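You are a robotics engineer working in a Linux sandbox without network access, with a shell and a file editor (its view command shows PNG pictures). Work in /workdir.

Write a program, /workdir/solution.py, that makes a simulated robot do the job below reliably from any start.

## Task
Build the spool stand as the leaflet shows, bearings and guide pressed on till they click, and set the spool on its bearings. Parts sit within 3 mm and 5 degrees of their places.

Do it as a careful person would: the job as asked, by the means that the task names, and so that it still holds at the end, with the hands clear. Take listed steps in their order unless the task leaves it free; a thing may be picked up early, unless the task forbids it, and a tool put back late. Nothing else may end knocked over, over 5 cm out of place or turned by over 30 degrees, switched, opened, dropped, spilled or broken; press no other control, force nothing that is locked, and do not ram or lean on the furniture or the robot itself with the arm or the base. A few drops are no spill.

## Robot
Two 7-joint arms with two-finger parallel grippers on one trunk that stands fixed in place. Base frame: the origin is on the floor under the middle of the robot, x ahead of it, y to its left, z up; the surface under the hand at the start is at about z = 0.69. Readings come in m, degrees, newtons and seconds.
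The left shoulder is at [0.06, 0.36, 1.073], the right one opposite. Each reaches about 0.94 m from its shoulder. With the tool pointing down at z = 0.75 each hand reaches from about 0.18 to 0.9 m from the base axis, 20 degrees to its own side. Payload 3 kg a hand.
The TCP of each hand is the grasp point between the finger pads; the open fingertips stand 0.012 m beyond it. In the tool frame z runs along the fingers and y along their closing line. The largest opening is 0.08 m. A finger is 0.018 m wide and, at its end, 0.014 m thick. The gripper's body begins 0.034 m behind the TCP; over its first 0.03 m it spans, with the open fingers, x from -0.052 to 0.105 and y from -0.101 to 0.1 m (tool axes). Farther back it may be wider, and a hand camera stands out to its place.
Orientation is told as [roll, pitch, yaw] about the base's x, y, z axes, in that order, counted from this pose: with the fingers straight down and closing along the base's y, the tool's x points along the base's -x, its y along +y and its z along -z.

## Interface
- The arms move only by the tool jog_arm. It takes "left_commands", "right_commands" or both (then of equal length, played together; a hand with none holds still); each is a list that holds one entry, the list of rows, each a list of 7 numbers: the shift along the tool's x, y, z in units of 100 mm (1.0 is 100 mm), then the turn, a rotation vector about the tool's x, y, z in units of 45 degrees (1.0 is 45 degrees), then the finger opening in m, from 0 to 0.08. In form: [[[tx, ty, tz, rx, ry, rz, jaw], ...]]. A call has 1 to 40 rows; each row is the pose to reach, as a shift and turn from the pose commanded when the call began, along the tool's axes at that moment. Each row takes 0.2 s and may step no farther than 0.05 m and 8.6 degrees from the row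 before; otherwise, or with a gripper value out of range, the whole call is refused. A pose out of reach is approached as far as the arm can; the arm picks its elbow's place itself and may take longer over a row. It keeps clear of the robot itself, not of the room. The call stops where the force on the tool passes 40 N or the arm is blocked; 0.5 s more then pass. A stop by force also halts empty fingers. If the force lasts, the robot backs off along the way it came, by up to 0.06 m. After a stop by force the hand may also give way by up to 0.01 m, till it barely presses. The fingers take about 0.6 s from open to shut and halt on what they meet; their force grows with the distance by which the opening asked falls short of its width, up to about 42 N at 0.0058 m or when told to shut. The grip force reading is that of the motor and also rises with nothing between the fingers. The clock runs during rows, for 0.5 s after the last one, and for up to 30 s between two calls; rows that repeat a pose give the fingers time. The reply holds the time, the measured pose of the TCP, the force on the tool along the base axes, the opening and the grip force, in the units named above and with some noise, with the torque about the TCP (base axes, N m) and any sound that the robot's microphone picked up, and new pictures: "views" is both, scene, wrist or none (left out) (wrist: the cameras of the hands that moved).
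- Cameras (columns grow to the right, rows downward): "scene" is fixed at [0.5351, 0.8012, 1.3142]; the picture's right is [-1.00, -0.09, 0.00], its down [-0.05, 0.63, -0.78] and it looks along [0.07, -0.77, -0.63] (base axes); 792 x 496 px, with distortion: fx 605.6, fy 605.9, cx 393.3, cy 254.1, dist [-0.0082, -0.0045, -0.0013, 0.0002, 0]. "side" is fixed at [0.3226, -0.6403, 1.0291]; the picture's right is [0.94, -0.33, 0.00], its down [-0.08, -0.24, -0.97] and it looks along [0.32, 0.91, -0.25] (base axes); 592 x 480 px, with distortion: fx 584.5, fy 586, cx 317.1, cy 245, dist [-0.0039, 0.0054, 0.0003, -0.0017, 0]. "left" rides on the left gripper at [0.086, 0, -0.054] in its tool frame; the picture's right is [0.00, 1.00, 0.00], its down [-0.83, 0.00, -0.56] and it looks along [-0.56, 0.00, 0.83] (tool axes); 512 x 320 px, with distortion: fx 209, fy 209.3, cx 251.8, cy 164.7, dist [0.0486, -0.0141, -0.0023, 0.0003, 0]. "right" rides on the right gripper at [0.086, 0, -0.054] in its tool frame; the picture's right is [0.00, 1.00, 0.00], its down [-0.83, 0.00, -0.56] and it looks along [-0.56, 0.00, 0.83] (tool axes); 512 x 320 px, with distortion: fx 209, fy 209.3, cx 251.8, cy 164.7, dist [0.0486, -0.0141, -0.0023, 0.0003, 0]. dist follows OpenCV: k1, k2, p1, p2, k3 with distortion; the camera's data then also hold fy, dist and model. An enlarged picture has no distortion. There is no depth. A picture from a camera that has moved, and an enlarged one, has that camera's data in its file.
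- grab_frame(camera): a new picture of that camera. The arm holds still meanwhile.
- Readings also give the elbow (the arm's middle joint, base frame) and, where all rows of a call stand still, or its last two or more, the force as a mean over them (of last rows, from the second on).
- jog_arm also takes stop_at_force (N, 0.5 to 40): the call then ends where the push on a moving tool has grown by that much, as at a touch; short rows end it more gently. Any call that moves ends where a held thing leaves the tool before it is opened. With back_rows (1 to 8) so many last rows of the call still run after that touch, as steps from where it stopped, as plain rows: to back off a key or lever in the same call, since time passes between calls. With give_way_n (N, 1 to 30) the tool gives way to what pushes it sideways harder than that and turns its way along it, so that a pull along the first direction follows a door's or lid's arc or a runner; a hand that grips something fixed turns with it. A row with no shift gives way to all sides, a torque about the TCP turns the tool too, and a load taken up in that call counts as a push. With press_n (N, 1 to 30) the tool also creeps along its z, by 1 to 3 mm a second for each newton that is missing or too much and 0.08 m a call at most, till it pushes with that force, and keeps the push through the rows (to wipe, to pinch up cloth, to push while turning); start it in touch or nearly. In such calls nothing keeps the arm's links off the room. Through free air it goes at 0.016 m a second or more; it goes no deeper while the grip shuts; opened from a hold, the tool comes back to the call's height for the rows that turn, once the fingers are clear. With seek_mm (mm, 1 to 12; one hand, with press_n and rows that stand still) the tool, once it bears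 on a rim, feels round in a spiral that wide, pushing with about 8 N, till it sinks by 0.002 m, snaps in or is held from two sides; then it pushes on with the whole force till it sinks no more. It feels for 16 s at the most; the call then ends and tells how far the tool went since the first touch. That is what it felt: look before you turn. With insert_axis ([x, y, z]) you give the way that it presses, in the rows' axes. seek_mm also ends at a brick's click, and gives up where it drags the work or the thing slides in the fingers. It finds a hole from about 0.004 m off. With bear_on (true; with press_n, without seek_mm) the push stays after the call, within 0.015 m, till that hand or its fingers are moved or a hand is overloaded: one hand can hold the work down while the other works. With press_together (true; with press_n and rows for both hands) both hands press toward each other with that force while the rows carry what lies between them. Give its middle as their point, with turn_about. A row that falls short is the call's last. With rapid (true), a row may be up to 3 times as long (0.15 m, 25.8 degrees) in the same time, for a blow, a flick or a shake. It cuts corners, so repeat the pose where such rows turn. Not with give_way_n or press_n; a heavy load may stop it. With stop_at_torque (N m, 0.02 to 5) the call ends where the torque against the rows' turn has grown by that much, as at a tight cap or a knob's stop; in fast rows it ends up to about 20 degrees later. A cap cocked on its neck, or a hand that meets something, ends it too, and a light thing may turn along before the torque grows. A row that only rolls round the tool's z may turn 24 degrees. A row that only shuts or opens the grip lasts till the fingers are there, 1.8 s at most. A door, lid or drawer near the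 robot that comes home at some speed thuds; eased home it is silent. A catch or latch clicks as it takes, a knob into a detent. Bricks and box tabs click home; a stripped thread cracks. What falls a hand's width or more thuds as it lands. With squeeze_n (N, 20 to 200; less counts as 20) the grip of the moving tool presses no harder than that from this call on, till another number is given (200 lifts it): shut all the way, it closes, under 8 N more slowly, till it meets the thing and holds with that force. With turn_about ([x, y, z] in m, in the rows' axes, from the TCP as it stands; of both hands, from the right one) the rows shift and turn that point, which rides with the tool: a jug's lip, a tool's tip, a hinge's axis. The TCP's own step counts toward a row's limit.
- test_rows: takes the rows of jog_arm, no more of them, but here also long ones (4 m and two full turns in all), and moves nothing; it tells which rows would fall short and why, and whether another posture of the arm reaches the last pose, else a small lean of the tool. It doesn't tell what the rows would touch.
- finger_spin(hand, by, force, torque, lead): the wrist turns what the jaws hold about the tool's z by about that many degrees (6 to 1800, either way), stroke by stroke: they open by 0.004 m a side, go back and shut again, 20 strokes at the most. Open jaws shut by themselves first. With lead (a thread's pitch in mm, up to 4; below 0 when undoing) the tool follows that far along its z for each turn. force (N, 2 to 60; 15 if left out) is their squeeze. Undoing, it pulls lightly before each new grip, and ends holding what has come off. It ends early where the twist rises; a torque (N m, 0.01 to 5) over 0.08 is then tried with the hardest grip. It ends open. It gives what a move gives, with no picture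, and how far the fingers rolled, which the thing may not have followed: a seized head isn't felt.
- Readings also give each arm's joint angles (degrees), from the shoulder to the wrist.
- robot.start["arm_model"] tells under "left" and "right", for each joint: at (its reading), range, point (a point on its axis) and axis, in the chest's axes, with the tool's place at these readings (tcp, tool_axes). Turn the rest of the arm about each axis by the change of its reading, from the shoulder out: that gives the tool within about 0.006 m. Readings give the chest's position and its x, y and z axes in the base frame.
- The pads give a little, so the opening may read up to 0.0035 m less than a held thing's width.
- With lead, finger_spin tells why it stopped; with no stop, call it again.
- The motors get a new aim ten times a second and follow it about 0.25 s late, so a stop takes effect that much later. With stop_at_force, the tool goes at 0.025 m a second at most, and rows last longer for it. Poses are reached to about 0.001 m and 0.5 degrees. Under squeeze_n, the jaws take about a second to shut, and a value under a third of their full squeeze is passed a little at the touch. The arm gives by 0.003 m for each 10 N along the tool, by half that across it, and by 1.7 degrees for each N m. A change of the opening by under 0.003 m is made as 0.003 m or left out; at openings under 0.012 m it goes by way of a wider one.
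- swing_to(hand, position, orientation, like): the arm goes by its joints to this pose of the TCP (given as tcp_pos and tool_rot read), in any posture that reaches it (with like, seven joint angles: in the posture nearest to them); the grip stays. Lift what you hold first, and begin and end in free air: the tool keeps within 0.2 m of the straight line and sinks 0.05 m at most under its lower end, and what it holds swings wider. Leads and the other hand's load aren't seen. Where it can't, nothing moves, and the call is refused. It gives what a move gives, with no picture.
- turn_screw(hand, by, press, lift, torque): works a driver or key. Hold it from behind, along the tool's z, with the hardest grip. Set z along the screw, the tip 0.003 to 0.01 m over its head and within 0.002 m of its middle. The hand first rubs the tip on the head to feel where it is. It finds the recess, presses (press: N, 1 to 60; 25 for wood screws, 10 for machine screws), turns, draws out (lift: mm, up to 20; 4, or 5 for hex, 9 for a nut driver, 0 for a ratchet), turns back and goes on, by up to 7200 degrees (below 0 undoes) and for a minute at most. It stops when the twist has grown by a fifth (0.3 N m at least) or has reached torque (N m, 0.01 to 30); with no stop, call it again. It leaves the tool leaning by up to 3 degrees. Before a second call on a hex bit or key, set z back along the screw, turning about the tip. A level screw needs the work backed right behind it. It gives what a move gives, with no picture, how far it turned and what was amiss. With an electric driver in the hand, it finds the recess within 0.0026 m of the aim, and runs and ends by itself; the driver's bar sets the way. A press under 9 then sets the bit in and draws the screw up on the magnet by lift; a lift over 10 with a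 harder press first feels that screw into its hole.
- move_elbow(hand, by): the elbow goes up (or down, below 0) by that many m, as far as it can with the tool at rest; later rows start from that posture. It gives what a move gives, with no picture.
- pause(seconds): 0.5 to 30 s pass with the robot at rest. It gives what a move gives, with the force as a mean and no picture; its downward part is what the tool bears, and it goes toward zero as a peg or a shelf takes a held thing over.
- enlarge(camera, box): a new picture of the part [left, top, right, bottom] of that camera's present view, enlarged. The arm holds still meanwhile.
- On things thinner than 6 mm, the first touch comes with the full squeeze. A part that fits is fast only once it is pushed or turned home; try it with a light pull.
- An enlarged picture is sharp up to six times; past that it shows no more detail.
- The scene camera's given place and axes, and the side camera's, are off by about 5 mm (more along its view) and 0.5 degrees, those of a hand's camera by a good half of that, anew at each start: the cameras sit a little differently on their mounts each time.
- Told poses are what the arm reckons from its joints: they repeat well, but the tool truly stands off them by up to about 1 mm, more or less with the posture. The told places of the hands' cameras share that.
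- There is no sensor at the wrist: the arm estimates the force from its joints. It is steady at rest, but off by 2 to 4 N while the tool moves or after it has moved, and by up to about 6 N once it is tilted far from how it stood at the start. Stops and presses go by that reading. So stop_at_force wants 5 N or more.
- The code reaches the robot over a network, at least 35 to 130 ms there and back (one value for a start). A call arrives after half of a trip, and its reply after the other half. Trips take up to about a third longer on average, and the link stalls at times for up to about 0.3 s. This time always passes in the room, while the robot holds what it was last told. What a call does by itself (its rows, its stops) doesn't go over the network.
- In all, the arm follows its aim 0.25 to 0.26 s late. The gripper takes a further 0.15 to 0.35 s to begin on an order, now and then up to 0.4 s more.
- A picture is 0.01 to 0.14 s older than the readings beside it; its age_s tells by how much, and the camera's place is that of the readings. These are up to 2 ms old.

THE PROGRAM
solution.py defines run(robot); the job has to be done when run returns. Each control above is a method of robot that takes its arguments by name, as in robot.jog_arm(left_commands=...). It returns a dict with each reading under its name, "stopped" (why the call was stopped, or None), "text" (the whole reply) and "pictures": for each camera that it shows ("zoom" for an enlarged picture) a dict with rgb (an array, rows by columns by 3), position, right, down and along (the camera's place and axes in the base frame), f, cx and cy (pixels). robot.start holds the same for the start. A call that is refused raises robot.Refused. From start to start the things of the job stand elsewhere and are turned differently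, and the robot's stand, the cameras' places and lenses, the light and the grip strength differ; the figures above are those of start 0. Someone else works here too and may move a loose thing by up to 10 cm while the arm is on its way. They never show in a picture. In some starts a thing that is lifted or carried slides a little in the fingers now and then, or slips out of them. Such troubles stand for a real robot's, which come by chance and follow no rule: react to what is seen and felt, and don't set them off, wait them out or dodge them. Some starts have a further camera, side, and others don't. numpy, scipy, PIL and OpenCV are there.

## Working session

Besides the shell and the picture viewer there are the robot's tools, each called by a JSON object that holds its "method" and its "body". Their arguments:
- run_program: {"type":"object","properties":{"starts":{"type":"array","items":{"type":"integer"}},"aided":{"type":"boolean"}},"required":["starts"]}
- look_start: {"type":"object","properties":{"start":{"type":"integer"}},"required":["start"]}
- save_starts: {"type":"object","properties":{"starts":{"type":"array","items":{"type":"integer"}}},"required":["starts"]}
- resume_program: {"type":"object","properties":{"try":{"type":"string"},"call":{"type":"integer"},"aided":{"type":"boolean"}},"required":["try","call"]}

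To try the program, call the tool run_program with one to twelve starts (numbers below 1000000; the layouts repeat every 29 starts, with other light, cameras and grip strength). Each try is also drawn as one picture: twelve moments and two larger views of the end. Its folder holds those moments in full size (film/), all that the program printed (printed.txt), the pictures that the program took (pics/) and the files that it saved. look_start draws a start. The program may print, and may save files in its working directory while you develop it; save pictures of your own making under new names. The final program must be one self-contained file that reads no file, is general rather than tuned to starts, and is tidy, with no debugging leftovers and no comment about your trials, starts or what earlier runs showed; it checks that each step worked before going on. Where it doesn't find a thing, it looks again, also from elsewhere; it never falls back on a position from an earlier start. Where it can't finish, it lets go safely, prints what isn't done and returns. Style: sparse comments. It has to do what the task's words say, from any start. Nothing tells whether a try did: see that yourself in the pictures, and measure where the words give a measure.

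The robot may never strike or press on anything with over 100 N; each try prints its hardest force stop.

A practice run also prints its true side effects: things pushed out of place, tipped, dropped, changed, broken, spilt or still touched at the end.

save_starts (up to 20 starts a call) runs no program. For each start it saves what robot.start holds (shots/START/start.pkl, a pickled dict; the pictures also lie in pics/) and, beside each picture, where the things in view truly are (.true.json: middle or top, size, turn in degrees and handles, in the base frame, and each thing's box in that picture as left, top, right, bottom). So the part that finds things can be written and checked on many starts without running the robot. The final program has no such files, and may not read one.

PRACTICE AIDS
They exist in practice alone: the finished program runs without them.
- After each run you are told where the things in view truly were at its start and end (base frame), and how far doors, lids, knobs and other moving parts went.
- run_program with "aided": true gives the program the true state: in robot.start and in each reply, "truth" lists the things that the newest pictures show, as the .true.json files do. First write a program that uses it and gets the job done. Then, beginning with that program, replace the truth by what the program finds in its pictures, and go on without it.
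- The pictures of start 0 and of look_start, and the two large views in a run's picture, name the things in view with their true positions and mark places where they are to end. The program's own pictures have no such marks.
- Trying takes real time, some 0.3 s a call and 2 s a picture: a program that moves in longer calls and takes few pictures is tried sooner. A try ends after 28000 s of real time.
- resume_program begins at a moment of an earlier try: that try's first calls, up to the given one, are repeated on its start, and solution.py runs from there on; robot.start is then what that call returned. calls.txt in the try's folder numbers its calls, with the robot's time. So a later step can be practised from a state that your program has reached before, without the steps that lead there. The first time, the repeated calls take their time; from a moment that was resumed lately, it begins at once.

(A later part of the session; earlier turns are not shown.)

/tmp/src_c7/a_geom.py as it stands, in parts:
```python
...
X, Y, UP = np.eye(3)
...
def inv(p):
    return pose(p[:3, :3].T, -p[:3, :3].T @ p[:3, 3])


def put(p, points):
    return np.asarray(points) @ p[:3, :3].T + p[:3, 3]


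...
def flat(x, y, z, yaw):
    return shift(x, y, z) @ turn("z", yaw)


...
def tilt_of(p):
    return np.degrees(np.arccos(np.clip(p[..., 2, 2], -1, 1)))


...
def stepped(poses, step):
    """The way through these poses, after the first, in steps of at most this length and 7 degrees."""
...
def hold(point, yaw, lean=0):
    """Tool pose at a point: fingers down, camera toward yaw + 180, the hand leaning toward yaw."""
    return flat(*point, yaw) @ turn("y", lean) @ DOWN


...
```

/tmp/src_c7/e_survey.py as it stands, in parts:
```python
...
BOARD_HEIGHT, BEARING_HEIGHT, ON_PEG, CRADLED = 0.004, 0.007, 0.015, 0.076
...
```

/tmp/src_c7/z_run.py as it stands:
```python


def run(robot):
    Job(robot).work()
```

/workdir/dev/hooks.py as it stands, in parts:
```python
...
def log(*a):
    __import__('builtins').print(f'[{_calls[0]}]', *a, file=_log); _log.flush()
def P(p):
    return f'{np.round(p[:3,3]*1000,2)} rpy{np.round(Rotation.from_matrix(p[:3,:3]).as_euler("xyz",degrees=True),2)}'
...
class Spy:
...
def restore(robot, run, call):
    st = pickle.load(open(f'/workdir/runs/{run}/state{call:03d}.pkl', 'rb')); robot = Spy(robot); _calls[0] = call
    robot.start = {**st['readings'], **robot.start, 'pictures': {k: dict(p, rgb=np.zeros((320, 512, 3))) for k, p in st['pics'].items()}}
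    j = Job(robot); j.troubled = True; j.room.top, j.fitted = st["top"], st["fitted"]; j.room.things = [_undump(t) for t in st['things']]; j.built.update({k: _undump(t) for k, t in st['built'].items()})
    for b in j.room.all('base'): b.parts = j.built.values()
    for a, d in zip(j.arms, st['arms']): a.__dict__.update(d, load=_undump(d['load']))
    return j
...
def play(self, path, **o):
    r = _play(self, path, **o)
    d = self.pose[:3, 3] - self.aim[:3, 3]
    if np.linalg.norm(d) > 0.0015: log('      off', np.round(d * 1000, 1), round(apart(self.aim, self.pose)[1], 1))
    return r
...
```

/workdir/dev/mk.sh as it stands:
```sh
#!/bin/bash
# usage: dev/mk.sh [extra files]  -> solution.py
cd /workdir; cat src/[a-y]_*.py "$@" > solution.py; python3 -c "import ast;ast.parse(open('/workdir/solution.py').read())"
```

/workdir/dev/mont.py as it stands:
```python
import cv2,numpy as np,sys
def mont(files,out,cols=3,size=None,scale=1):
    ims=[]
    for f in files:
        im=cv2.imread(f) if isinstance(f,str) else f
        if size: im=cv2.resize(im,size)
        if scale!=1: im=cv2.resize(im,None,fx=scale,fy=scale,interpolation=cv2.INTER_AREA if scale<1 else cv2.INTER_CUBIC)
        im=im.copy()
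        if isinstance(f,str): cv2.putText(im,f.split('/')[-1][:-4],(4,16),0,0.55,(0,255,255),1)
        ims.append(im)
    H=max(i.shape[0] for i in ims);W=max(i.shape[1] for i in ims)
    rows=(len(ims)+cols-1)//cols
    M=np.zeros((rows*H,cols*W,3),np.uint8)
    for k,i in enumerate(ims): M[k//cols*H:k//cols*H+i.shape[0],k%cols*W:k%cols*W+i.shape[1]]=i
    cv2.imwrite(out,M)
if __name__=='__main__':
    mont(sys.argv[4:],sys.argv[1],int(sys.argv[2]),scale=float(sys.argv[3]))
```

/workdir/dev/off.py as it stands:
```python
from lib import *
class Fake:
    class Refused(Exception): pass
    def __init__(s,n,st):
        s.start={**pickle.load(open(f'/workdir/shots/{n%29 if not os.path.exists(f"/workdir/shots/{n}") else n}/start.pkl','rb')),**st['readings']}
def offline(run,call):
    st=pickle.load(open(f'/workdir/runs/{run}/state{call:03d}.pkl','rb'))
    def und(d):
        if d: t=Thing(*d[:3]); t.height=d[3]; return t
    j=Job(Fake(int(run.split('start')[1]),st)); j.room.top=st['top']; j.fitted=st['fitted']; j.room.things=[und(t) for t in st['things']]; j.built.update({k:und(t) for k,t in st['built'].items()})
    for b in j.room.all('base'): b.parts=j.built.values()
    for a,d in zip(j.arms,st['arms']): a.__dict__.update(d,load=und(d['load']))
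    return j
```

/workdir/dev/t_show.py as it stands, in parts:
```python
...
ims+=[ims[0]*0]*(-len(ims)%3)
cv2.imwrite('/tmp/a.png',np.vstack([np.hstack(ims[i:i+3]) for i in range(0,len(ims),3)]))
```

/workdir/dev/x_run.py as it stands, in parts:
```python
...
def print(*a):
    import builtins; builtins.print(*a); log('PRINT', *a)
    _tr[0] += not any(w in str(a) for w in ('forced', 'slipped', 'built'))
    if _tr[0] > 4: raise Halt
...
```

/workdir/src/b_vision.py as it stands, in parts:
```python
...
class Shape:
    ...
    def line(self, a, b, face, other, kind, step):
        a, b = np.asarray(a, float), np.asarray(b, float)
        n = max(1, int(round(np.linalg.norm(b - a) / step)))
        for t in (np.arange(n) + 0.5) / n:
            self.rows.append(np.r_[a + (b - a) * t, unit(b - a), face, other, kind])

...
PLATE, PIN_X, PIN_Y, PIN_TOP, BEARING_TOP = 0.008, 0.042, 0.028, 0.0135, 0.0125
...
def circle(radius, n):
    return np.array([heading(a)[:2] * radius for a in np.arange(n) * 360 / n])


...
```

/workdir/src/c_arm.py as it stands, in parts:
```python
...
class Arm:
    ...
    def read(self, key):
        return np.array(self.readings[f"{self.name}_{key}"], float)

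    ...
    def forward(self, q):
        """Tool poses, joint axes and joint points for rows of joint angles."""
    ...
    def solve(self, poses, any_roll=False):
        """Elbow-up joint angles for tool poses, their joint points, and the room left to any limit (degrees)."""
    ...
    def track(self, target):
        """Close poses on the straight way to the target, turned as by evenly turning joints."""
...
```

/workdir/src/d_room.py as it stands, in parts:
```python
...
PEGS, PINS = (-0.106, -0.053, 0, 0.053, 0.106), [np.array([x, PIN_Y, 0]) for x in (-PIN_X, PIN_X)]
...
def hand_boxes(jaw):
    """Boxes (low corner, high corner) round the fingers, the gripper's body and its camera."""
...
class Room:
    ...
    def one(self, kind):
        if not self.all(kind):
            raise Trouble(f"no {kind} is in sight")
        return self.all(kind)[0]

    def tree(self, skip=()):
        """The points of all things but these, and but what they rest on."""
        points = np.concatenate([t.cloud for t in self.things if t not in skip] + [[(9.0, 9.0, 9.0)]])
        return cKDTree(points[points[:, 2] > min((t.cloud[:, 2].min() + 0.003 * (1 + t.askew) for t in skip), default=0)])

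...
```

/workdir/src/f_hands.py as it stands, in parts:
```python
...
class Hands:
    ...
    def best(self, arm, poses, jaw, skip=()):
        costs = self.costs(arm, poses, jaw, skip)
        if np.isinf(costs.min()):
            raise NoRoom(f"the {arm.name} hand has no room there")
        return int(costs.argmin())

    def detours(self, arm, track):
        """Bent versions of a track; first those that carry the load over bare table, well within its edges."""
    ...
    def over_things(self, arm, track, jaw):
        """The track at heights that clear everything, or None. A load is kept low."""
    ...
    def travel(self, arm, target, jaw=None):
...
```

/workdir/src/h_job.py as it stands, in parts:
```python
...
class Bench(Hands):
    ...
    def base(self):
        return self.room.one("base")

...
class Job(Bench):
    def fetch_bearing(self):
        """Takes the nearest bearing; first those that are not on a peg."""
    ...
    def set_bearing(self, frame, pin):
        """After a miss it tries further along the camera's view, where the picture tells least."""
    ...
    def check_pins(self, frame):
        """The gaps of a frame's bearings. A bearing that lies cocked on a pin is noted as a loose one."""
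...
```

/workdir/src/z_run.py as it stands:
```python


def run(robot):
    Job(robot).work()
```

View /workdir/runs/042_start19/film.png

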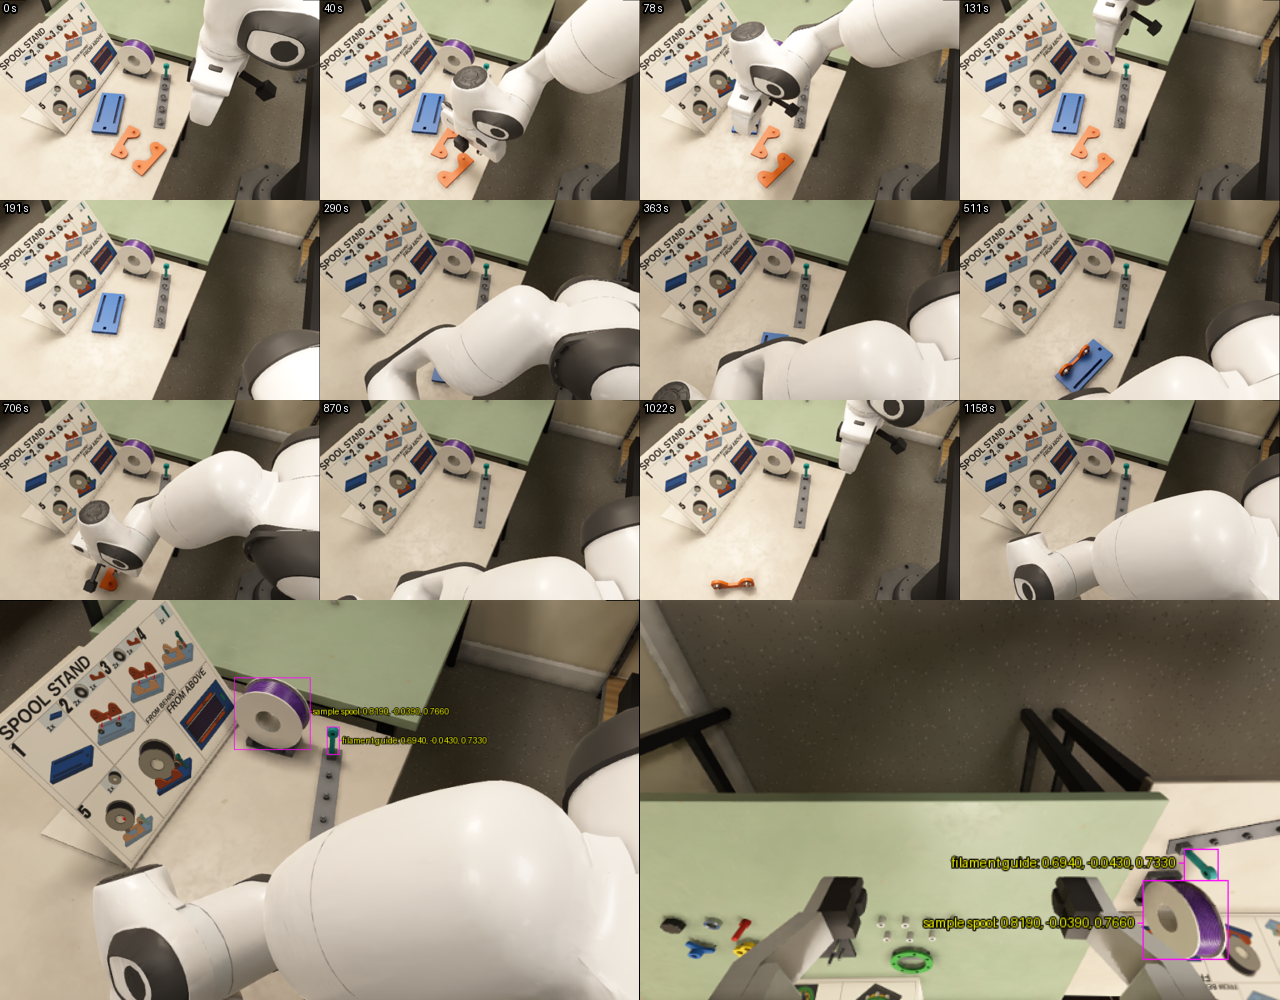

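```bash
cd /workdir; sed 's/  */ /g' runs/042_start19/log.txt | awk '{n=substr($1,2)+0; if(n>=231&&n<=246)print}' | cut -c1-330; ls runs/042_start19/state*|head -40|xargs -n1 basename | tr '\n' ' '
```

```text
[231] jog l t=531.5 [633.6 723.5 718.8] [ 0.3 -0.3 -30.2] F [-0.5 0.2 3.2] w 0.0122 q [-10 91 -71] HEARD {'heard': 'snap'} {'stop_at_force': 34} heard: snap | stopped in row 32 (left hand): touch
[231] off [3.6 1.6 0.1] 0.5
[231] << lower 24.7
[232] jog l t=533.0 [633.2 723.1 747. ] [ 0.3 -0.4 -30.2] F [ 0.3 -0.9 -1.5] w 0.0122 q [-10 93 -71] 
[232] off [ 3.2 1.2 -1.5] 0.5
[232] << press 0.3
[232] >> fetch_bearing
[232] >> pick left bearing 0.04 
[233] jog l t=534.5 [633.2 723.2 747.2] [ 0.4 -0.4 -30.2] F [ 0.1 -0.9 -1.3] w 0.0122 q [-10 93 -71] 
[233] off [ 3.2 1.3 -1.3] 0.6
[234] jog l t=543.3 [675.8 42.8 737.1] [ -7.8 36.5 124.4] F [-1.8 1.6 1.3] w 0.04 q [25 80 5] 
[235] jog l t=544.9 [678.3 7.6 737.5] [ -0.5 37.1 135.2] F [-0.1 1.6 -0.4] w 0.04 q [28 72 10] 
[235] off [ 0.6 1.7 -1.5] 0.6
[236] jog l t=546.1 [677.9 6.1 738.9] [ 0.1 36.9 136.5] F [-1.7 1.2 -0.6] w 0.04 q [28 72 11] 
[237] fit83 fit_bearing share 0.88 [679.26 7.42 709. ] rpy[ 0. 0. -74.] tilt 0
[238] jog l t=547.5 [677.8 8.1 730.1] [ 0.1 36.9 136.4] F [-1.1 0.9 1. ] w 0.04 q [27 71 12] 
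[238] >> lower left 
[239] jog l t=549.3 [678.3 7.7 714.5] [ 0.1 36.9 136.4] F [-0.9 0.6 1.6] w 0.04 q [27 70 12] {'stop_at_force': 10} 
[239] << lower -0.11
[240] jog l t=550.7 [678.3 7.7 714.5] [ 0.1 36.9 136.4] F [-0.9 0.5 1.7] w 0.0212 q [27 70 12] 
[241] jog l t=552.5 [678. 8.6 739.5] [ 0.1 36.9 136.4] F [-1.2 1.1 -1.1] w 0.0212 q [28 72 12] 
[241] >> set_bearing frame 
[242] jog l t=559.1 [779.4 486.7 750.4] [-26. 46.7 114.3] F [-2.2 2.5 -0.7] w 0.0212 q [ 0 90 24] stopped in row 29 (left hand): the force on the tool passed its limit at 40 N (the readings are from after the stop); the commanded pose is now the measured one
[242] !! set_bearing the left arm was stopped: stopped in row 29 (left hand): the force on the tool passed its limit at 40 N (the readings are from after the stop); the commanded pose is now the measured one
[242] !! fit_bearings the left arm was stopped: stopped in row 29 (left hand): the force on the tool passed its limit at 40 N (the readings are from after the stop); the commanded pose is now the measured one
[242] !! fetch_frame the left arm was stopped: stopped in row 29 (left hand): the force on the tool passed its limit at 40 N (the readings are from after the stop); the commanded pose is now the measured one
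[242] !! build_side the left arm was stopped: stopped in row 29 (left hand): the force on the tool passed its limit at 40 N (the readings are from after the stop); the commanded pose is now the measured one
[242] PRINT the second frame: the left arm was stopped: stopped in row 29 (left hand): the force on the tool passed its limit at 40 N (the readings are from after the stop); the commanded pose is now the measured one
[242] >> recover False
[243] jog l t=561.9 [781.6 484.2 771.4] [-26. 46.9 114. ] F [-2.1 2.9 -1.8] w 0.0212 q [ 0 91 26] 
[243] off [ 2.8 -2.1 13.8] 4.6
[244] mov l t=562.8 [781.6 484.3 771.3] [-26. 46.9 114. ] F [-2.2 2.9 -1.8] w 0.0212 q [ 0 91 26] {'hand': 'left', 'by': 0.2} left hand out of reach, approached as far as the arm can: row 1
[245] mov r t=563.6 [ 420.6 -479.7 1019.3] [-0.2 0. -0.2] F [0.2 0.4 1.2] w 0.0296 q [-20 152 -8] {'hand': 'right', 'by': 0.2} right hand out of reach, approached as far as the arm can: row 1
[246] jog r t=566.0 [ 419.8 -480.3 1020.1] [-0.2 0. -0.2] F [-0.9 1.5 0.4] w 0.0296 q [-20 153 -8] 
[246] >> put_away left
[246] >> set_down left 
state010.pkl state017.pkl state020.pkl state025.pkl state073.pkl state085.pkl state096.pkl state105.pkl state114.pkl state124.pkl state144.pkl state172.pkl state183.pkl state195.pkl state207.pkl state219.pkl state241.pkl state242.pkl state250.pkl state297.pkl state311.pkl state326.pkl state352.pkl state363.pkl state375.pkl state385.pkl state395.pkl state401.pkl state409.pkl state462.pkl state465.pkl state511.pkl 
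```

```bash
cd /workdir; dev/mk.sh src/z_run.py; cd dev; cat > t_hit.py <<'E'
from off import *
j=offline('042_start19',241); arm=j.left
frame=j.room.one('frame')
print([ (t.kind,np.round(t.place*1000)) for t in j.room.things])
pin=PINS[1]
def tool(yaw,h): return frame.level @ flat(*pin + UP * (PIN_TOP + BEARING_HEIGHT + h), yaw) @ inv(arm.load.at)
yaw = 30 * j.best(arm, [tool(yaw, 0) for yaw in range(0, 360, 30)], 0.034, [frame])
target=tool(yaw,0.012); print(P(target))
straight=arm.track(target)
for tr in j.detours(arm,straight)+[straight]:
    t=j.over_things(arm,tr,arm.width)
    if t is not None: break
q,joints,room=arm.solve(t,True)
cloud=j.base.cloud; tree=cKDTree(cloud); boxes=hand_boxes(0.0212); middle, half = boxes.mean(1), (boxes[:, 1] - boxes[:, 0]) / 2
for k,at in enumerate(t):
    near=put(inv(at),cloud)
    d=np.linalg.norm((abs(near[:, None] - middle) - half).clip(0), axis=2).min(0)
    elbow,wrist=joints[k,3:5]
    balls = np.array([put(at, (0, 0, -0.125)), put(at, (0, 0, -0.2)), wrist, 0.8 * wrist + 0.2 * elbow])
    print(k,np.round(at[:3,3]*1000),f'tilt {180-tilt_of(at):.0f}', np.round(d[:4]*1000), np.round(d[4:].min()*1000), np.round(tree.query(balls)[0]*1000), np.round(wrist*1000), np.round(q[k]))
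E
python3 t_hit.py
```

```text
[('spool', array([820., -40., 766.])), ('cradle', array([819., -38., 690.])), ('leaflet', array([912., 120., 690.])), ('base', array([667., 323., 706.])), ('frame', array([634., 772., 694.])), ('guide', array([695., -43., 694.])), ('board', array([664.,  56., 694.]))]
[587.93 795.62 732.  ] rpy[179.9  -36.9  -60.25]
0 [678.   8. 740.] tilt 37 [142. 127. 163. 198.] 186.0 [215. 232. 313. 343.] [548.  19. 923.] [ 35.  55.   0.  90. 102.   6.  70.]
1 [687.  27. 735.] tilt 38 [125. 110. 143. 179.] 169.0 [196. 215. 297. 329.] [563.  33. 922.] [ 33.  56.   0.  88. 111.   6.  61.]
2 [696.  46. 723.] tilt 40 [106.  91. 120. 158.] 151.0 [173. 192. 276. 309.] [579.  50. 915.] [ 31.  57.   0.  86. 119.   6.  50.]
3 [705.  65. 735.] tilt 41 [ 99.  89. 108. 147.] 139.0 [162. 186. 269. 305.] [590.  69. 928.] [ 29.  55.   0.  87. 124.   7.  44.]
4 [714.  83. 736.] tilt 43 [ 86.  78.  92. 131.] 125.0 [146. 173. 254. 294.] [601.  89. 930.] [ 27.  55.   0.  87. 128.   8.  37.]
5 [723. 102. 724.] tilt 44 [ 68.  59.  71. 111.] 105.0 [123. 150. 231. 273.] [613. 110. 920.] [ 24.  57.   0.  86. 133.  10.  30.]
6 [731. 121. 724.] tilt 46 [61. 52. 56. 97.] 91.0 [107. 138. 217. 263.] [621. 131. 920.] [ 22.  57.   0.  86. 136.  11.  25.]
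7 [739. 139. 724.] tilt 47 [55. 47. 41. 85.] 77.0 [ 93. 128. 205. 254.] [627. 152. 919.] [ 20.  57.   0.  87. 137.  13.  22.]
8 [747. 158. 737.] tilt 48 [58. 52. 35. 84.] 72.0 [ 91. 131. 204. 257.] [632. 171. 929.] [ 18.  55.   0.  88. 137.  14.  20.]
9 [754. 176. 725.] tilt 49 [42. 35. 19. 66.] 54.0 [ 71. 113. 184. 239.] [638. 192. 917.] [ 16.  56.   0.  87. 138.  16.  17.]
10 [760. 195. 737.] tilt 50 [45. 35. 18. 67.] 56.0 [ 75. 121. 187. 245.] [641. 210. 927.] [ 14.  55.   0.  89. 137.  18.  16.]
11 [767. 213. 737.] tilt 51 [39. 26. 12. 59.] 50.0 [ 73. 120. 182. 240.] [644. 230. 925.] [ 13.  55.   0.  89. 136.  19.  15.]
12 [772. 232. 749.] tilt 52 [43. 25. 21. 64.] 49.0 [ 86. 130. 189. 248.] [646. 248. 935.] [ 11.  53.   0.  90. 134.  20.  15.]
13 [778. 250. 749.] tilt 53 [34. 15. 20. 59.] 40.0 [ 90. 124. 187. 247.] [649. 267. 933.] [  9.  54.   0.  90. 133.  22.  14.]
14 [782. 268. 761.] tilt 54 [28. 13. 33. 71.] 48.0 [108. 133. 197. 256.] [650. 284. 943.] [  7.  52.   0.  91. 131.  23.  14.]
15 [786. 287. 773.] tilt 54 [24. 13. 47. 84.] 62.0 [117. 145. 209. 262.] [650. 302. 952.] [  6.  51.   0.  92. 128.  24.  15.]
16 [789. 305. 773.] tilt 55 [22. 15. 51. 86.] 64.0 [118. 147. 206. 259.] [652. 320. 951.] [  4.  51.   0.  93. 126.  25.  14.]
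17 [792. 323. 755.] tilt 55 [18. 16. 42. 72.] 52.0 [107. 134. 187. 241.] [654. 340. 932.] [  2.  53.   0.  91. 126.  27.  13.]
18 [793. 341. 750.] tilt 56 [13. 11. 42. 70.] 51.0 [109. 136. 180. 235.] [654. 358. 925.] [  0.  54.   0.  90. 124.  28.  13.]
19 [794. 358. 762.] tilt 56 [23. 17. 55. 83.] 64.0 [125. 156. 192. 246.] [653. 376. 935.] [ -2.  53.   0.  91. 121.  29.  14.]
20 [795. 376. 750.] tilt 56 [11. 13. 50. 77.] 58.0 [115. 157. 184. 237.] [653. 394. 923.] [ -3.  54.   0.  90. 119.  31.  13.]
21 [794. 394. 762.] tilt 56 [22. 23. 63. 88.] 70.0 [130. 178. 199. 250.] [651. 412. 934.] [ -5.  53.   0.  91. 116.  32.  14.]
22 [793. 411. 762.] tilt 56 [21. 23. 71. 91.] 72.0 [135. 188. 204. 254.] [649. 429. 933.] [ -7.  53.   0.  91. 114.  33.  15.]
23 [791. 429. 762.] tilt 56 [21. 23. 80. 93.] 74.0 [142. 197. 211. 259.] [646. 447. 933.] [ -8.  53.   0.  91. 111.  34.  15.]
24 [788. 446. 762.] tilt 56 [21. 24. 91. 95.] 76.0 [152. 208. 219. 265.] [643. 465. 933.] [-10.  53.   0.  91. 108.  35.  16.]
25 [785. 464. 750.] tilt 55 [14. 27. 96. 93.] 75.0 [153. 211. 219. 263.] [641. 483. 921.] [-12.  55.   0.  90. 106.  36.  16.]
26 [780. 481. 738.] tilt 55 [ 20.  33. 101.  95.] 78.0 [158. 216. 221. 262.] [637. 501. 910.] [-14.  56.   0.  89. 104.  37.  16.]
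27 [775. 498. 738.] tilt 54 [ 34.  48. 111. 105.] 86.0 [172. 231. 233. 271.] [633. 518. 910.] [-15.  56.   0.  89. 101.  38.  17.]
28 [769. 515. 738.] tilt 54 [ 49.  62. 123. 115.] 97.0 [187. 246. 243. 282.] [628. 535. 911.] [-17.  56.   0.  89.  98.  39.  18.]
29 [763. 532. 738.] tilt 53 [ 66.  77. 136. 125.] 109.0 [203. 262. 254. 292.] [622. 553. 912.] [-19.  56.   0.  89.  95.  40.  19.]
30 [756. 549. 738.] tilt 52 [ 84.  94. 151. 136.] 123.0 [219. 278. 266. 304.] [616. 570. 913.] [-21.  56.   0.  89.  91.  41.  20.]
31 [748. 566. 737.] tilt 51 [102. 111. 165. 146.] 136.0 [235. 295. 278. 316.] [610. 587. 914.] [-22.  56.   0.  89.  88.  42.  22.]
32 [739. 583. 737.] tilt 50 [121. 130. 181. 157.] 148.0 [252. 312. 292. 327.] [603. 604. 915.] [-24.  56.   0.  89.  85.  43.  23.]
33 [730. 599. 737.] tilt 49 [141. 148. 197. 168.] 162.0 [269. 330. 306. 338.] [596. 621. 916.] [-26.  56.   0.  89.  82.  44.  25.]
34 [720. 616. 725.] tilt 48 [158. 164. 211. 171.] 175.0 [281. 341. 313. 341.] [589. 638. 906.] [-28.  57.   0.  88.  79.  45.  25.]
35 [710. 632. 725.] tilt 47 [177. 183. 228. 183.] 191.0 [299. 359. 328. 354.] [581. 655. 908.] [-30.  57.   0.  88.  75.  46.  27.]
36 [699. 649. 725.] tilt 46 [197. 203. 245. 197.] 207.0 [316. 377. 344. 366.] [573. 672. 909.] [-31.  57.   0.  87.  72.  47.  29.]
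37 [688. 665. 737.] tilt 45 [219. 226. 265. 217.] 225.0 [338. 400. 367. 387.] [564. 689. 922.] [-33.  56.   0.  88.  68.  48.  31.]
38 [677. 682. 737.] tilt 44 [239. 245. 283. 232.] 242.0 [356. 418. 383. 400.] [555. 707. 924.] [-35.  56.   0.  87.  64.  50.  33.]
39 [665. 698. 724.] tilt 43 [256. 262. 299. 241.] 259.0 [370. 431. 394. 407.] [547. 724. 914.] [-37.  58.   0.  85.  61.  51.  34.]
40 [652. 714. 736.] tilt 42 [278. 284. 319. 263.] 278.0 [392. 454. 417. 428.] [537. 741. 927.] [-39.  56.   0.  85.  57.  53.  37.]
41 [640. 731. 748.] tilt 41 [300. 307. 340. 284.] 297.0 [414. 476. 441. 449.] [528. 759. 941.] [-40.  55.   0.  85.  53.  55.  40.]
42 [627. 747. 736.] tilt 40 [318. 323. 356. 295.] 315.0 [428. 489. 452. 457.] [520. 776. 931.] [-42.  58.   0.  83.  50.  56.  41.]
43 [614. 763. 735.] tilt 39 [337. 343. 375. 312.] 334.0 [446. 507. 470. 471.] [511. 794. 933.] [-44.  58.   0.  81.  47.  58.  43.]
44 [601. 779. 735.] tilt 38 [357. 362. 394. 329.] 353.0 [464. 525. 488. 486.] [502. 812. 934.] [-46.  59.   0.  79.  43.  60.  45.]
45 [588. 796. 744.] tilt 37 [378. 384. 414. 350.] 373.0 [485. 546. 511. 506.] [493. 830. 945.] [-47.  59.   0.  77.  40.  63.  48.]
```

```bash
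cd /workdir/dev; cat lib.py; ls ../shots | tr '\n' ' '; ls ../runs/042_start19/film; cat ../start0/pics/000_side.json | head -c 600
```

```text
import sys,pickle,glob,os
sys.path.insert(0,'/workdir/dev')
exec(''.join(open(f).read() for f in sorted(glob.glob('/workdir/src/[a-y]_*.py'))))
from mont import mont
np.set_printoptions(precision=2,suppress=True,linewidth=170)
def loadfit(path):
    ps,guess,slack,reach,at=pickle.load(open(path,'rb')); out=[]
    for d in ps:
        p=Picture.__new__(Picture); p.__dict__.update(d); p.rgb=d['rgb'].astype(np.float32); out.append(p)
    return out,guess,slack,reach,at
def P(p): return f'{np.round(p[:3,3]*1000,2)} rpy{np.round(Rotation.from_matrix(p[:3,:3]).as_euler("xyz",degrees=True),2)}'
def overlay(p,pts,col=(0,255,0),im=None):
    im=p.rgb[:,:,::-1].clip(0,255).astype(np.uint8).copy() if im is None else im
    for u in p.project(pts):
        if abs(u).max()<5000: cv2.circle(im,tuple(np.round(u).astype(int)),1,col,-1)
    return im
def loadsurvey(path):
    ps,T,rd=pickle.load(open(path,'rb')); out=[]
    for d in ps:
        p=Picture.__new__(Picture); p.__dict__.update(d); p.rgb=d['rgb'].astype(np.float32); out.append(p)
    return out,list({(t['name'],tuple(t['centre'])):t for t in T}.values()),rd
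import json
from PIL import Image
def loadpic(run,name,arm=0):
    st=pickle.load(open(sorted(glob.glob(f'/workdir/runs/{run}/state*.pkl'))[-1],'rb')); a=st['arms'][arm]
    raw=json.load(open(f'/workdir/runs/{run}/pics/{name}.json')); raw['rgb']=np.array(Image.open(f'/workdir/runs/{run}/pics/{name}.png').convert('RGB'))
    rot=Rotation.from_matrix(np.stack([raw['right'],raw['down'],raw['along']],1)).as_matrix()
    return Picture(raw,pose(rot,raw['position'])@inv(CAMERA),a['mount'],a['white'])
0 1 10 11 12 13 14 15 16 17 18 19 2 20 21 22 23 24 25 26 27 28 3 4 5 6 7 8 9 00_0s.png
01_40s.png
02_78s.png
03_131s.png
04_191s.png
05_290s.png
06_363s.png
07_511s.png
08_706s.png
09_870s.png
10_1022s.png
11_1158s.png
{"position": [0.3226, -0.6403, 1.0291], "right": [0.9435, -0.3314, 0.0], "down": [-0.084, -0.239, -0.9674], "along": [0.3206, 0.9127, -0.2534], "f": 584.5, "cx": 317.1, "cy": 245.0, "fy": 586.0, "dist": [-0.0039, 0.0054, 0.0003, -0.0017, 0], "model": "radial", "age_s": 0.132}
```

View /workdir/start0/pics/000_side.png

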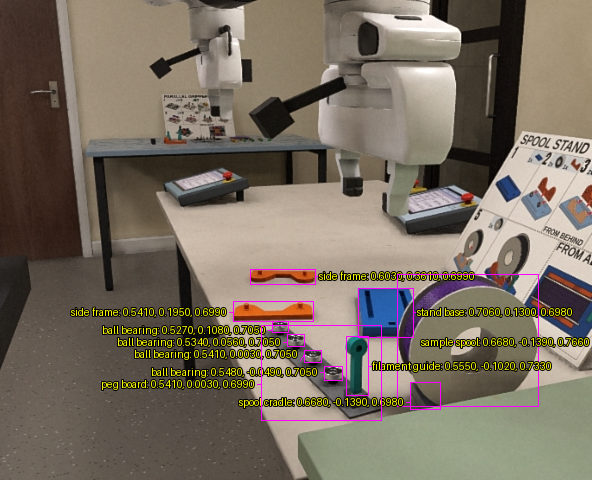

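```bash
cd /workdir; cat > dev/x_sil.py <<'E'
def run(robot):
    j = Job(Spy(robot)); arm = j.right; out = []
    for yaw, lean in ((-10, 0), (80, 0), (-100, 0), (-10, -40), (-10, 30)):
        t = hold((0.5, -0.05, 0.84), yaw, lean)
        j.travel(arm, t)
        r = robot.grab_frame(camera='side')
        out.append((r['pictures']['side'], arm.pose, arm.read('joint angles'), arm.forward(arm.read('joint angles')[None])[2][0]))
    pickle.dump(out, open('sil.pkl', 'wb'))
E
dev/mk.sh dev/hooks.py dev/x_sil.py
```

```text
(no output)
```

{"method": "run_program", "body": {"starts": [0], "aided": true}}

```text
start 0: the program ran to its end; ended at 40 s after 12 calls; force stops 0; side effects: none; picture: runs/043_start0/film.png
truly, at the start (base frame, m): stand base middle [0.706, 0.13, 0.698], turned -111.0 degrees; side frame middle [0.541, 0.195, 0.699], turned -16.0 degrees; side frame middle [0.603, 0.361, 0.699], turned 157.0 degrees; sample spool middle [0.668, -0.139, 0.766], turned -11.0 degrees; ball bearing middle [0.527, 0.108, 0.705], turned -82.0 degrees; ball bearing middle [0.534, 0.056, 0.705], turned -82.0 degrees; ball bearing middle [0.541, 0.003, 0.705], turned -82.0 degrees; ball bearing middle [0.548, -0.049, 0.705], turned -82.0 degrees; filament guide middle [0.555, -0.102, 0.733], turned -82.0 degrees; spool cradle middle [0.668, -0.139, 0.698], turned -11.0 degrees; peg board middle [0.541, 0.003, 0.699], turned -82.0 degrees
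truly, at the end (base frame, m): stand base middle [0.706, 0.13, 0.698], turned -111.0 degrees; side frame middle [0.541, 0.195, 0.699], turned -16.0 degrees; side frame middle [0.603, 0.361, 0.699], turned 157.0 degrees; sample spool middle [0.668, -0.139, 0.766], turned -11.0 degrees; ball bearing middle [0.527, 0.108, 0.705], turned -82.0 degrees; ball bearing middle [0.534, 0.056, 0.705], turned -82.0 degrees; ball bearing middle [0.541, 0.003, 0.705], turned -82.0 degrees; ball bearing middle [0.548, -0.049, 0.705], turned -82.0 degrees; filament guide middle [0.555, -0.102, 0.733], turned -82.0 degrees; peg board middle [0.541, 0.003, 0.699], turned -82.0 degrees; spool cradle middle [0.668, -0.139, 0.698], turned -11.0 degrees
```

```bash
cd /workdir/dev; cat > t_sil.py <<'E'
from lib import *
out=pickle.load(open('/workdir/runs/043_start0/sil.pkl','rb')); ims=[]
def proj(r,p):
    R=np.stack([r['right'],r['down'],r['along']],1); c=(np.array(p)-r['position'])@R
    return np.stack([c[:,0]/c[:,2]*r['f']+r['cx'],c[:,1]/c[:,2]*r['f']+r['cy']],1)
for r,at,q,joints in out:
    S=2
    im=cv2.resize(np.array(r['rgb'])[:,:,::-1].astype(np.uint8),None,fx=S,fy=S)
    for lo,hi in hand_boxes(0.08)[:6]:
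        c=np.array(list(itertools.product(*zip(lo,hi))))
        uv=proj(r,put(at,c))*S
        for a in range(8):
            for b in range(a):
                if (c[a]!=c[b]).sum()==1: cv2.line(im,tuple(uv[a].astype(int)),tuple(uv[b].astype(int)),(0,200,0),1)
    elbow,wrist=joints[3:5]
    balls = np.array([put(at, (0, 0, -0.125)), put(at, (0, 0, -0.2)), wrist, 0.8 * wrist + 0.2 * elbow])
    for b,rad in zip(balls,(0.05, 0.065, 0.085, 0.07)):
        uv=proj(r,[b])[0]*S; d=(b-r['position'])@np.array(r['along'])
        cv2.circle(im,tuple(uv.astype(int)),int(rad/d*r['f']*S),(0,0,255),1)
    ims.append(im[:760,150:850])
cv2.imwrite('/tmp/a.png',np.hstack(ims[:3])); cv2.imwrite('/tmp/b.png',np.hstack(ims[3:]))
E
python3 t_sil.py
```

```text
(no output)
```

View /tmp/a.png

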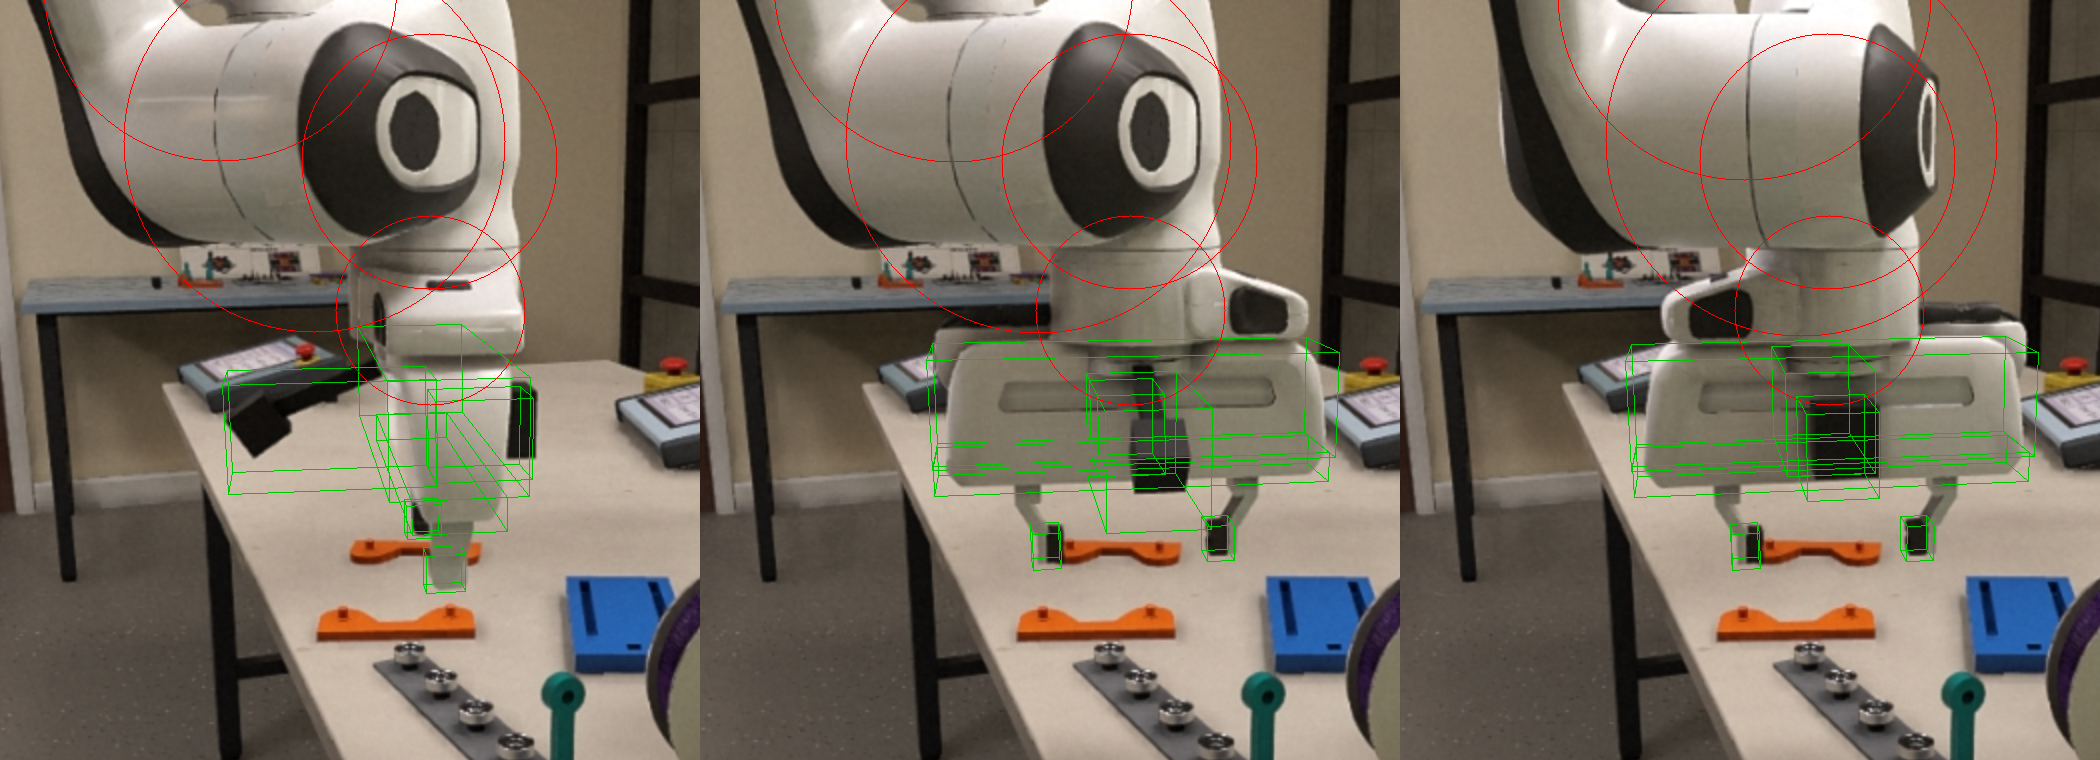

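```bash
cd /workdir; cat > dev/x_hit.py <<'E'
def run(robot):
    j = restore(robot, '042_start19', 241); arm = j.left
    frame=j.room.one('frame'); pin=PINS[1]
    def tool(yaw,h): return frame.level @ flat(*pin + UP * (PIN_TOP + BEARING_HEIGHT + h), yaw) @ inv(arm.load.at)
    yaw = 30 * j.best(arm, [tool(yaw, 0) for yaw in range(0, 360, 30)], 0.034, [frame])
    straight=arm.track(tool(yaw,0.012))
    for tr in j.detours(arm,straight)+[straight]:
        t=j.over_things(arm,tr,arm.width)
        if t is not None: break
    for k in range(2, 22, 2):
        arm.play(stepped([arm.aim, *t[k-1:k+1]], 0.035))
        q = arm.read('joint angles')
        r = arm.robot.grab_frame(camera='scene')
        cv2.imwrite(f'sc{k:02d}.jpg', np.array(r['pictures']['scene']['rgb'])[:, :, ::-1].astype(np.uint8))
        log('K', k, q, 'wrist', arm.forward(q[None])[2][0, 4] * 1000, [np.array(x['centre']) * 1000 for x in r.get('truth', []) if 'base' in x['name']])
E
dev/mk.sh dev/hooks.py dev/x_hit.py
```

```text
(no output)
```

{"method": "resume_program", "body": {"try": "042_start19", "call": 241, "aided": true}}

```text
start 19: the program ran to its end; ended at 564 s after 20 calls; force stops 0; side effects: sp bearing3 is still touched; sp frame0 is still touched; picture: runs/044_start19/film.png
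truly, at the start (base frame, m): stand base middle [0.818, 0.196, 0.698], turned 107.0 degrees; side frame middle [0.618, 0.299, 0.699], turned -107.0 degrees; side frame middle [0.707, 0.276, 0.699], turned 87.0 degrees; sample spool middle [0.819, -0.039, 0.766], turned 4.0 degrees; ball bearing middle [0.635, 0.161, 0.705], turned -74.0 degrees; ball bearing middle [0.65, 0.11, 0.705], turned -74.0 degrees; ball bearing middle [0.665, 0.059, 0.705], turned -74.0 degrees; ball bearing middle [0.679, 0.008, 0.705], turned -74.0 degrees; filament guide middle [0.694, -0.043, 0.733], turned -74.0 degrees; peg board middle [0.665, 0.059, 0.699], turned -74.0 degrees; spool cradle middle [0.819, -0.039, 0.698], turned 4.0 degrees
truly, at the end (base frame, m): stand base middle [0.674, 0.383, 0.698], turned -106.0 degrees; side frame middle [0.699, 0.389, 0.721], turned -106.0 degrees; side frame middle [0.614, 0.761, 0.699], turned 119.0 degrees; sample spool middle [0.819, -0.039, 0.766], turned 4.0 degrees; ball bearing middle [0.706, 0.43, 0.723], turned -108.0 degrees; ball bearing middle [0.683, 0.349, 0.723], turned -113.0 degrees; ball bearing middle [0.632, 0.723, 0.703], turned -1.0 degrees; ball bearing middle [0.797, 0.371, 0.748], turned -76.0 degrees; filament guide middle [0.694, -0.043, 0.733], turned -74.0 degrees; leaflet middle [1.007, 0.122, 0.823], turned -90.0 degrees; peg board middle [0.664, 0.059, 0.699], turned -74.0 degrees; spool cradle middle [0.819, -0.039, 0.698], turned 4.0 degrees
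```

```bash
cd /workdir; sed 's/  */ /g' runs/044_start19/log.txt | cut -c1-220; python3 dev/mont.py /tmp/a.png 3 0.7 runs/044_start19/sc{04,06,08,10,12,14}.jpg
```

```text
[242] jog l t=553.6 [696.3 45.2 723.4] [ -3.4 40. 135.6] F [-2.1 1.3 1. ] w 0.0212 q [19 77 14] 
[243] K 2 [ 14.1 61.7 19.4 77.5 138.8 -5. 14.4] wrist [624.81 67.74 935.32] [array([674., 355., 698.])]
[244] jog l t=554.9 [713.4 83.9 735.5] [ -7. 42.3 134. ] F [-1.7 1.1 0.7] w 0.0212 q [15 81 10] 
[245] K 4 [ 12.4 58.2 15.9 81.5 142.5 -0.3 10. ] wrist [633.59 107.78 944.48] [array([674., 355., 698.])]
[246] jog l t=556.0 [730.6 120.1 723.9] [-10.6 44.8 132. ] F [-2.1 0.8 0.4] w 0.0212 q [11 83 8] 
[247] K 6 [ 11.6 58.3 11.9 83.3 143.1 6.1 8.4] wrist [639.09 145.64 927.41] [array([674., 355., 698.])]
[248] jog l t=557.1 [745.5 157.7 735.2] [-14.6 46.5 129.1] F [-1.5 1. 0.3] w 0.0212 q [10 86 7] 
[248] off [-1. -0.2 -1.3] 0.3
[249] K 8 [ 9. 56. 10.4 86.1 141.5 9.9 7.3] wrist [644.57 183.47 935.18] [array([674., 355., 698.])]
[250] jog l t=558.2 [759. 195.5 735.2] [-18.1 47.8 126.5] F [-1.6 0.8 0.2] w 0.0212 q [ 9 87 6] 
[250] off [-1.5 0.5 -1.6] 0.4
[251] K 10 [ 6.5 55.8 9. 87.3 139.5 13.7 6.5] wrist [649.15 220.23 929.48] [array([674., 355., 698.])]
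[252] jog l t=559.4 [770.8 232.4 748.6] [-22. 49.1 123.2] F [-2.5 2. -1.1] w 0.0212 q [ 8 89 6] 
[252] off [-1.6 0.6 -0.5] 0.6
[253] K 12 [ 3.4 54. 8.4 89.3 136.2 17. 6.4] wrist [651.89 256.84 937.39] [array([674., 355., 698.])]
[254] jog l t=560.6 [780.8 269.1 760.4] [-25.1 49.5 120. ] F [-1.3 1.5 -0.6] w 0.0212 q [ 8 90 7] 
[254] off [-1.2 0.7 -0.9] 0.3
[255] K 14 [ 0.2 52.6 8.3 90.5 131.2 19.3 7.8] wrist [654.6 290.6 945.67] [array([674., 355., 698.])]
[256] jog l t=561.7 [787.8 304.4 772.6] [-27.3 49.6 117.4] F [-3.2 1.4 -1. ] w 0.0212 q [ 9 91 9] 
[256] off [-1.3 -0.2 -0.8] 0.2
[257] K 16 [ -4.2 51.5 9.6 91.5 125.3 20.7 9.3] wrist [655.82 325.52 953.19] [array([674., 355., 698.])]
[258] jog l t=562.8 [792.1 338.9 750.8] [-28.6 50. 116.1] F [-2.5 -5. 5.8] w 0.0212 q [ 8 89 9] 
[258] off [-1.3 -1.7 1.3] 1.3
[259] K 18 [ -6.4 54.5 8.2 89.8 122.5 24.2 9.5] wrist [657.32 360.19 929.45] [array([675., 362., 698.])]
[260] jog l t=563.9 [793.6 370.9 755.6] [-27.1 49.8 116.9] F [-2.1 -9.5 16.6] w 0.0212 q [ 7 90 15] 
[260] off [-1.1 -5.3 6. ] 3.3
[261] K 20 [ -8.6 54. 7.4 90.1 115.6 25.6 15.2] wrist [656.29 389.5 932.39] [array([674., 383., 698.])]
```

View /tmp/a.png

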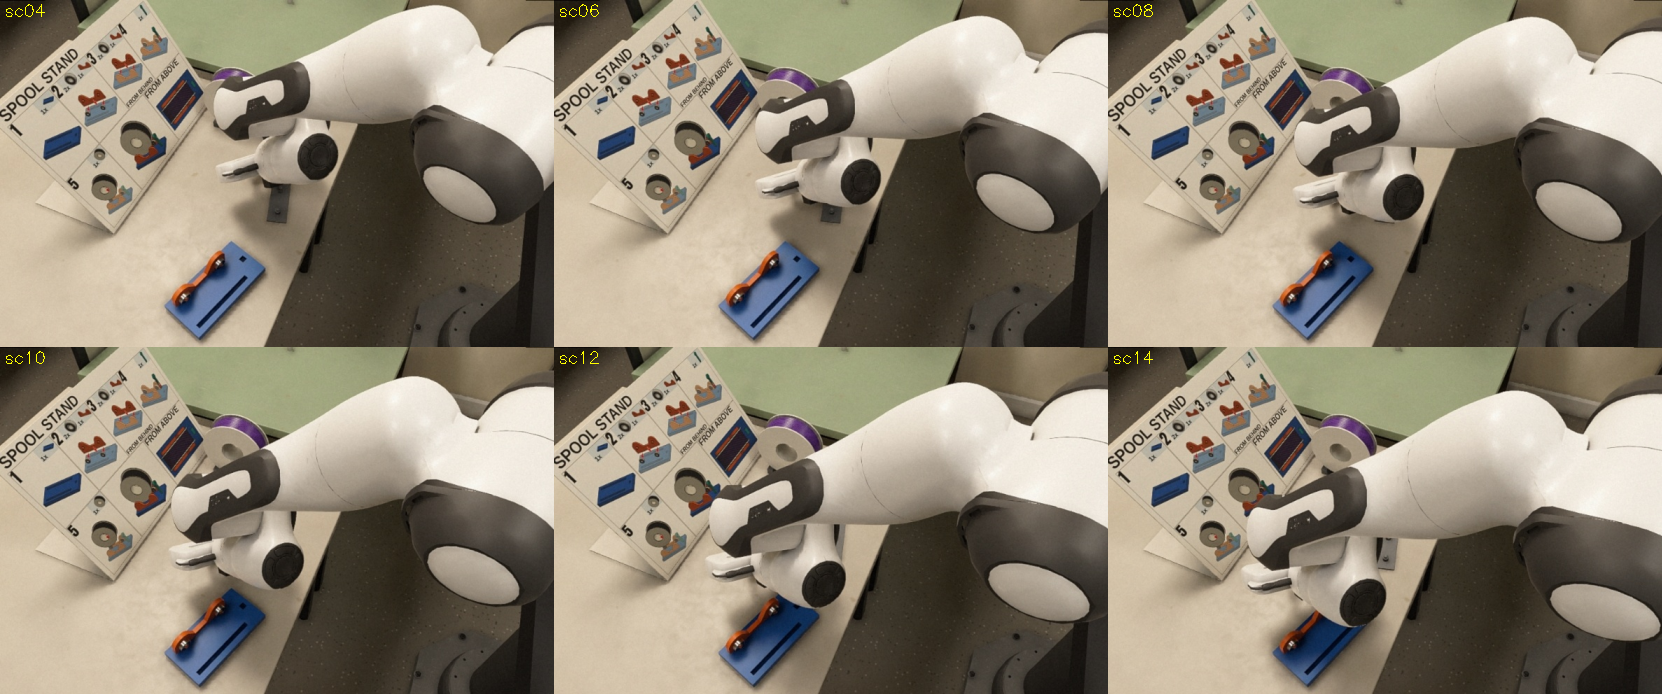

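```bash
cd /workdir; cat > dev/x_hit.py <<'E'
def run(robot):
    j = restore(robot, '042_start19', 207); arm = j.left; j.troubled = False
    play0 = Arm.play
    def play(self, path, **o):
        r = play0(self, path, **o)
        if len(path) > 15:
            g = arm.robot.grab_frame(camera='scene')
            log('BASE', [(np.array(x['centre']) * 1000, x.get('yaw')) for x in g.get('truth', []) if 'base' in x['name']])
            pickle.dump(path, open(f'path{_calls[0]}.pkl', 'wb'))
        return r
    Arm.play = play
    frame=j.room.one('frame')
    j.check_pins(frame); j.fetch_bearing(); j.set_bearing(frame, PINS[0])
E
dev/mk.sh dev/hooks.py dev/x_hit.py
```

```text
(no output)
```

{"method": "resume_program", "body": {"try": "042_start19", "call": 207, "aided": true}}

```text
start 19: the program ran to its end; ended at 516 s after 23 calls; force stops 0; side effects: none; picture: runs/045_start19/film.png
truly, at the start (base frame, m): stand base middle [0.818, 0.196, 0.698], turned 107.0 degrees; side frame middle [0.618, 0.299, 0.699], turned -107.0 degrees; side frame middle [0.707, 0.276, 0.699], turned 87.0 degrees; sample spool middle [0.819, -0.039, 0.766], turned 4.0 degrees; ball bearing middle [0.635, 0.161, 0.705], turned -74.0 degrees; ball bearing middle [0.65, 0.11, 0.705], turned -74.0 degrees; ball bearing middle [0.665, 0.059, 0.705], turned -74.0 degrees; ball bearing middle [0.679, 0.008, 0.705], turned -74.0 degrees; filament guide middle [0.694, -0.043, 0.733], turned -74.0 degrees; peg board middle [0.665, 0.059, 0.699], turned -74.0 degrees; spool cradle middle [0.819, -0.039, 0.698], turned 4.0 degrees
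truly, at the end (base frame, m): stand base middle [0.673, 0.357, 0.698], turned -111.0 degrees; side frame middle [0.698, 0.361, 0.721], turned -111.0 degrees; side frame middle [0.611, 0.761, 0.699], turned 119.0 degrees; sample spool middle [0.819, -0.039, 0.766], turned 4.0 degrees; ball bearing middle [0.709, 0.401, 0.724], turned -113.0 degrees; ball bearing middle [0.679, 0.323, 0.724], turned -117.0 degrees; ball bearing middle [0.629, 0.723, 0.704], turned -1.0 degrees; ball bearing middle [0.679, 0.008, 0.705], turned -74.0 degrees; filament guide middle [0.694, -0.043, 0.733], turned -74.0 degrees
```

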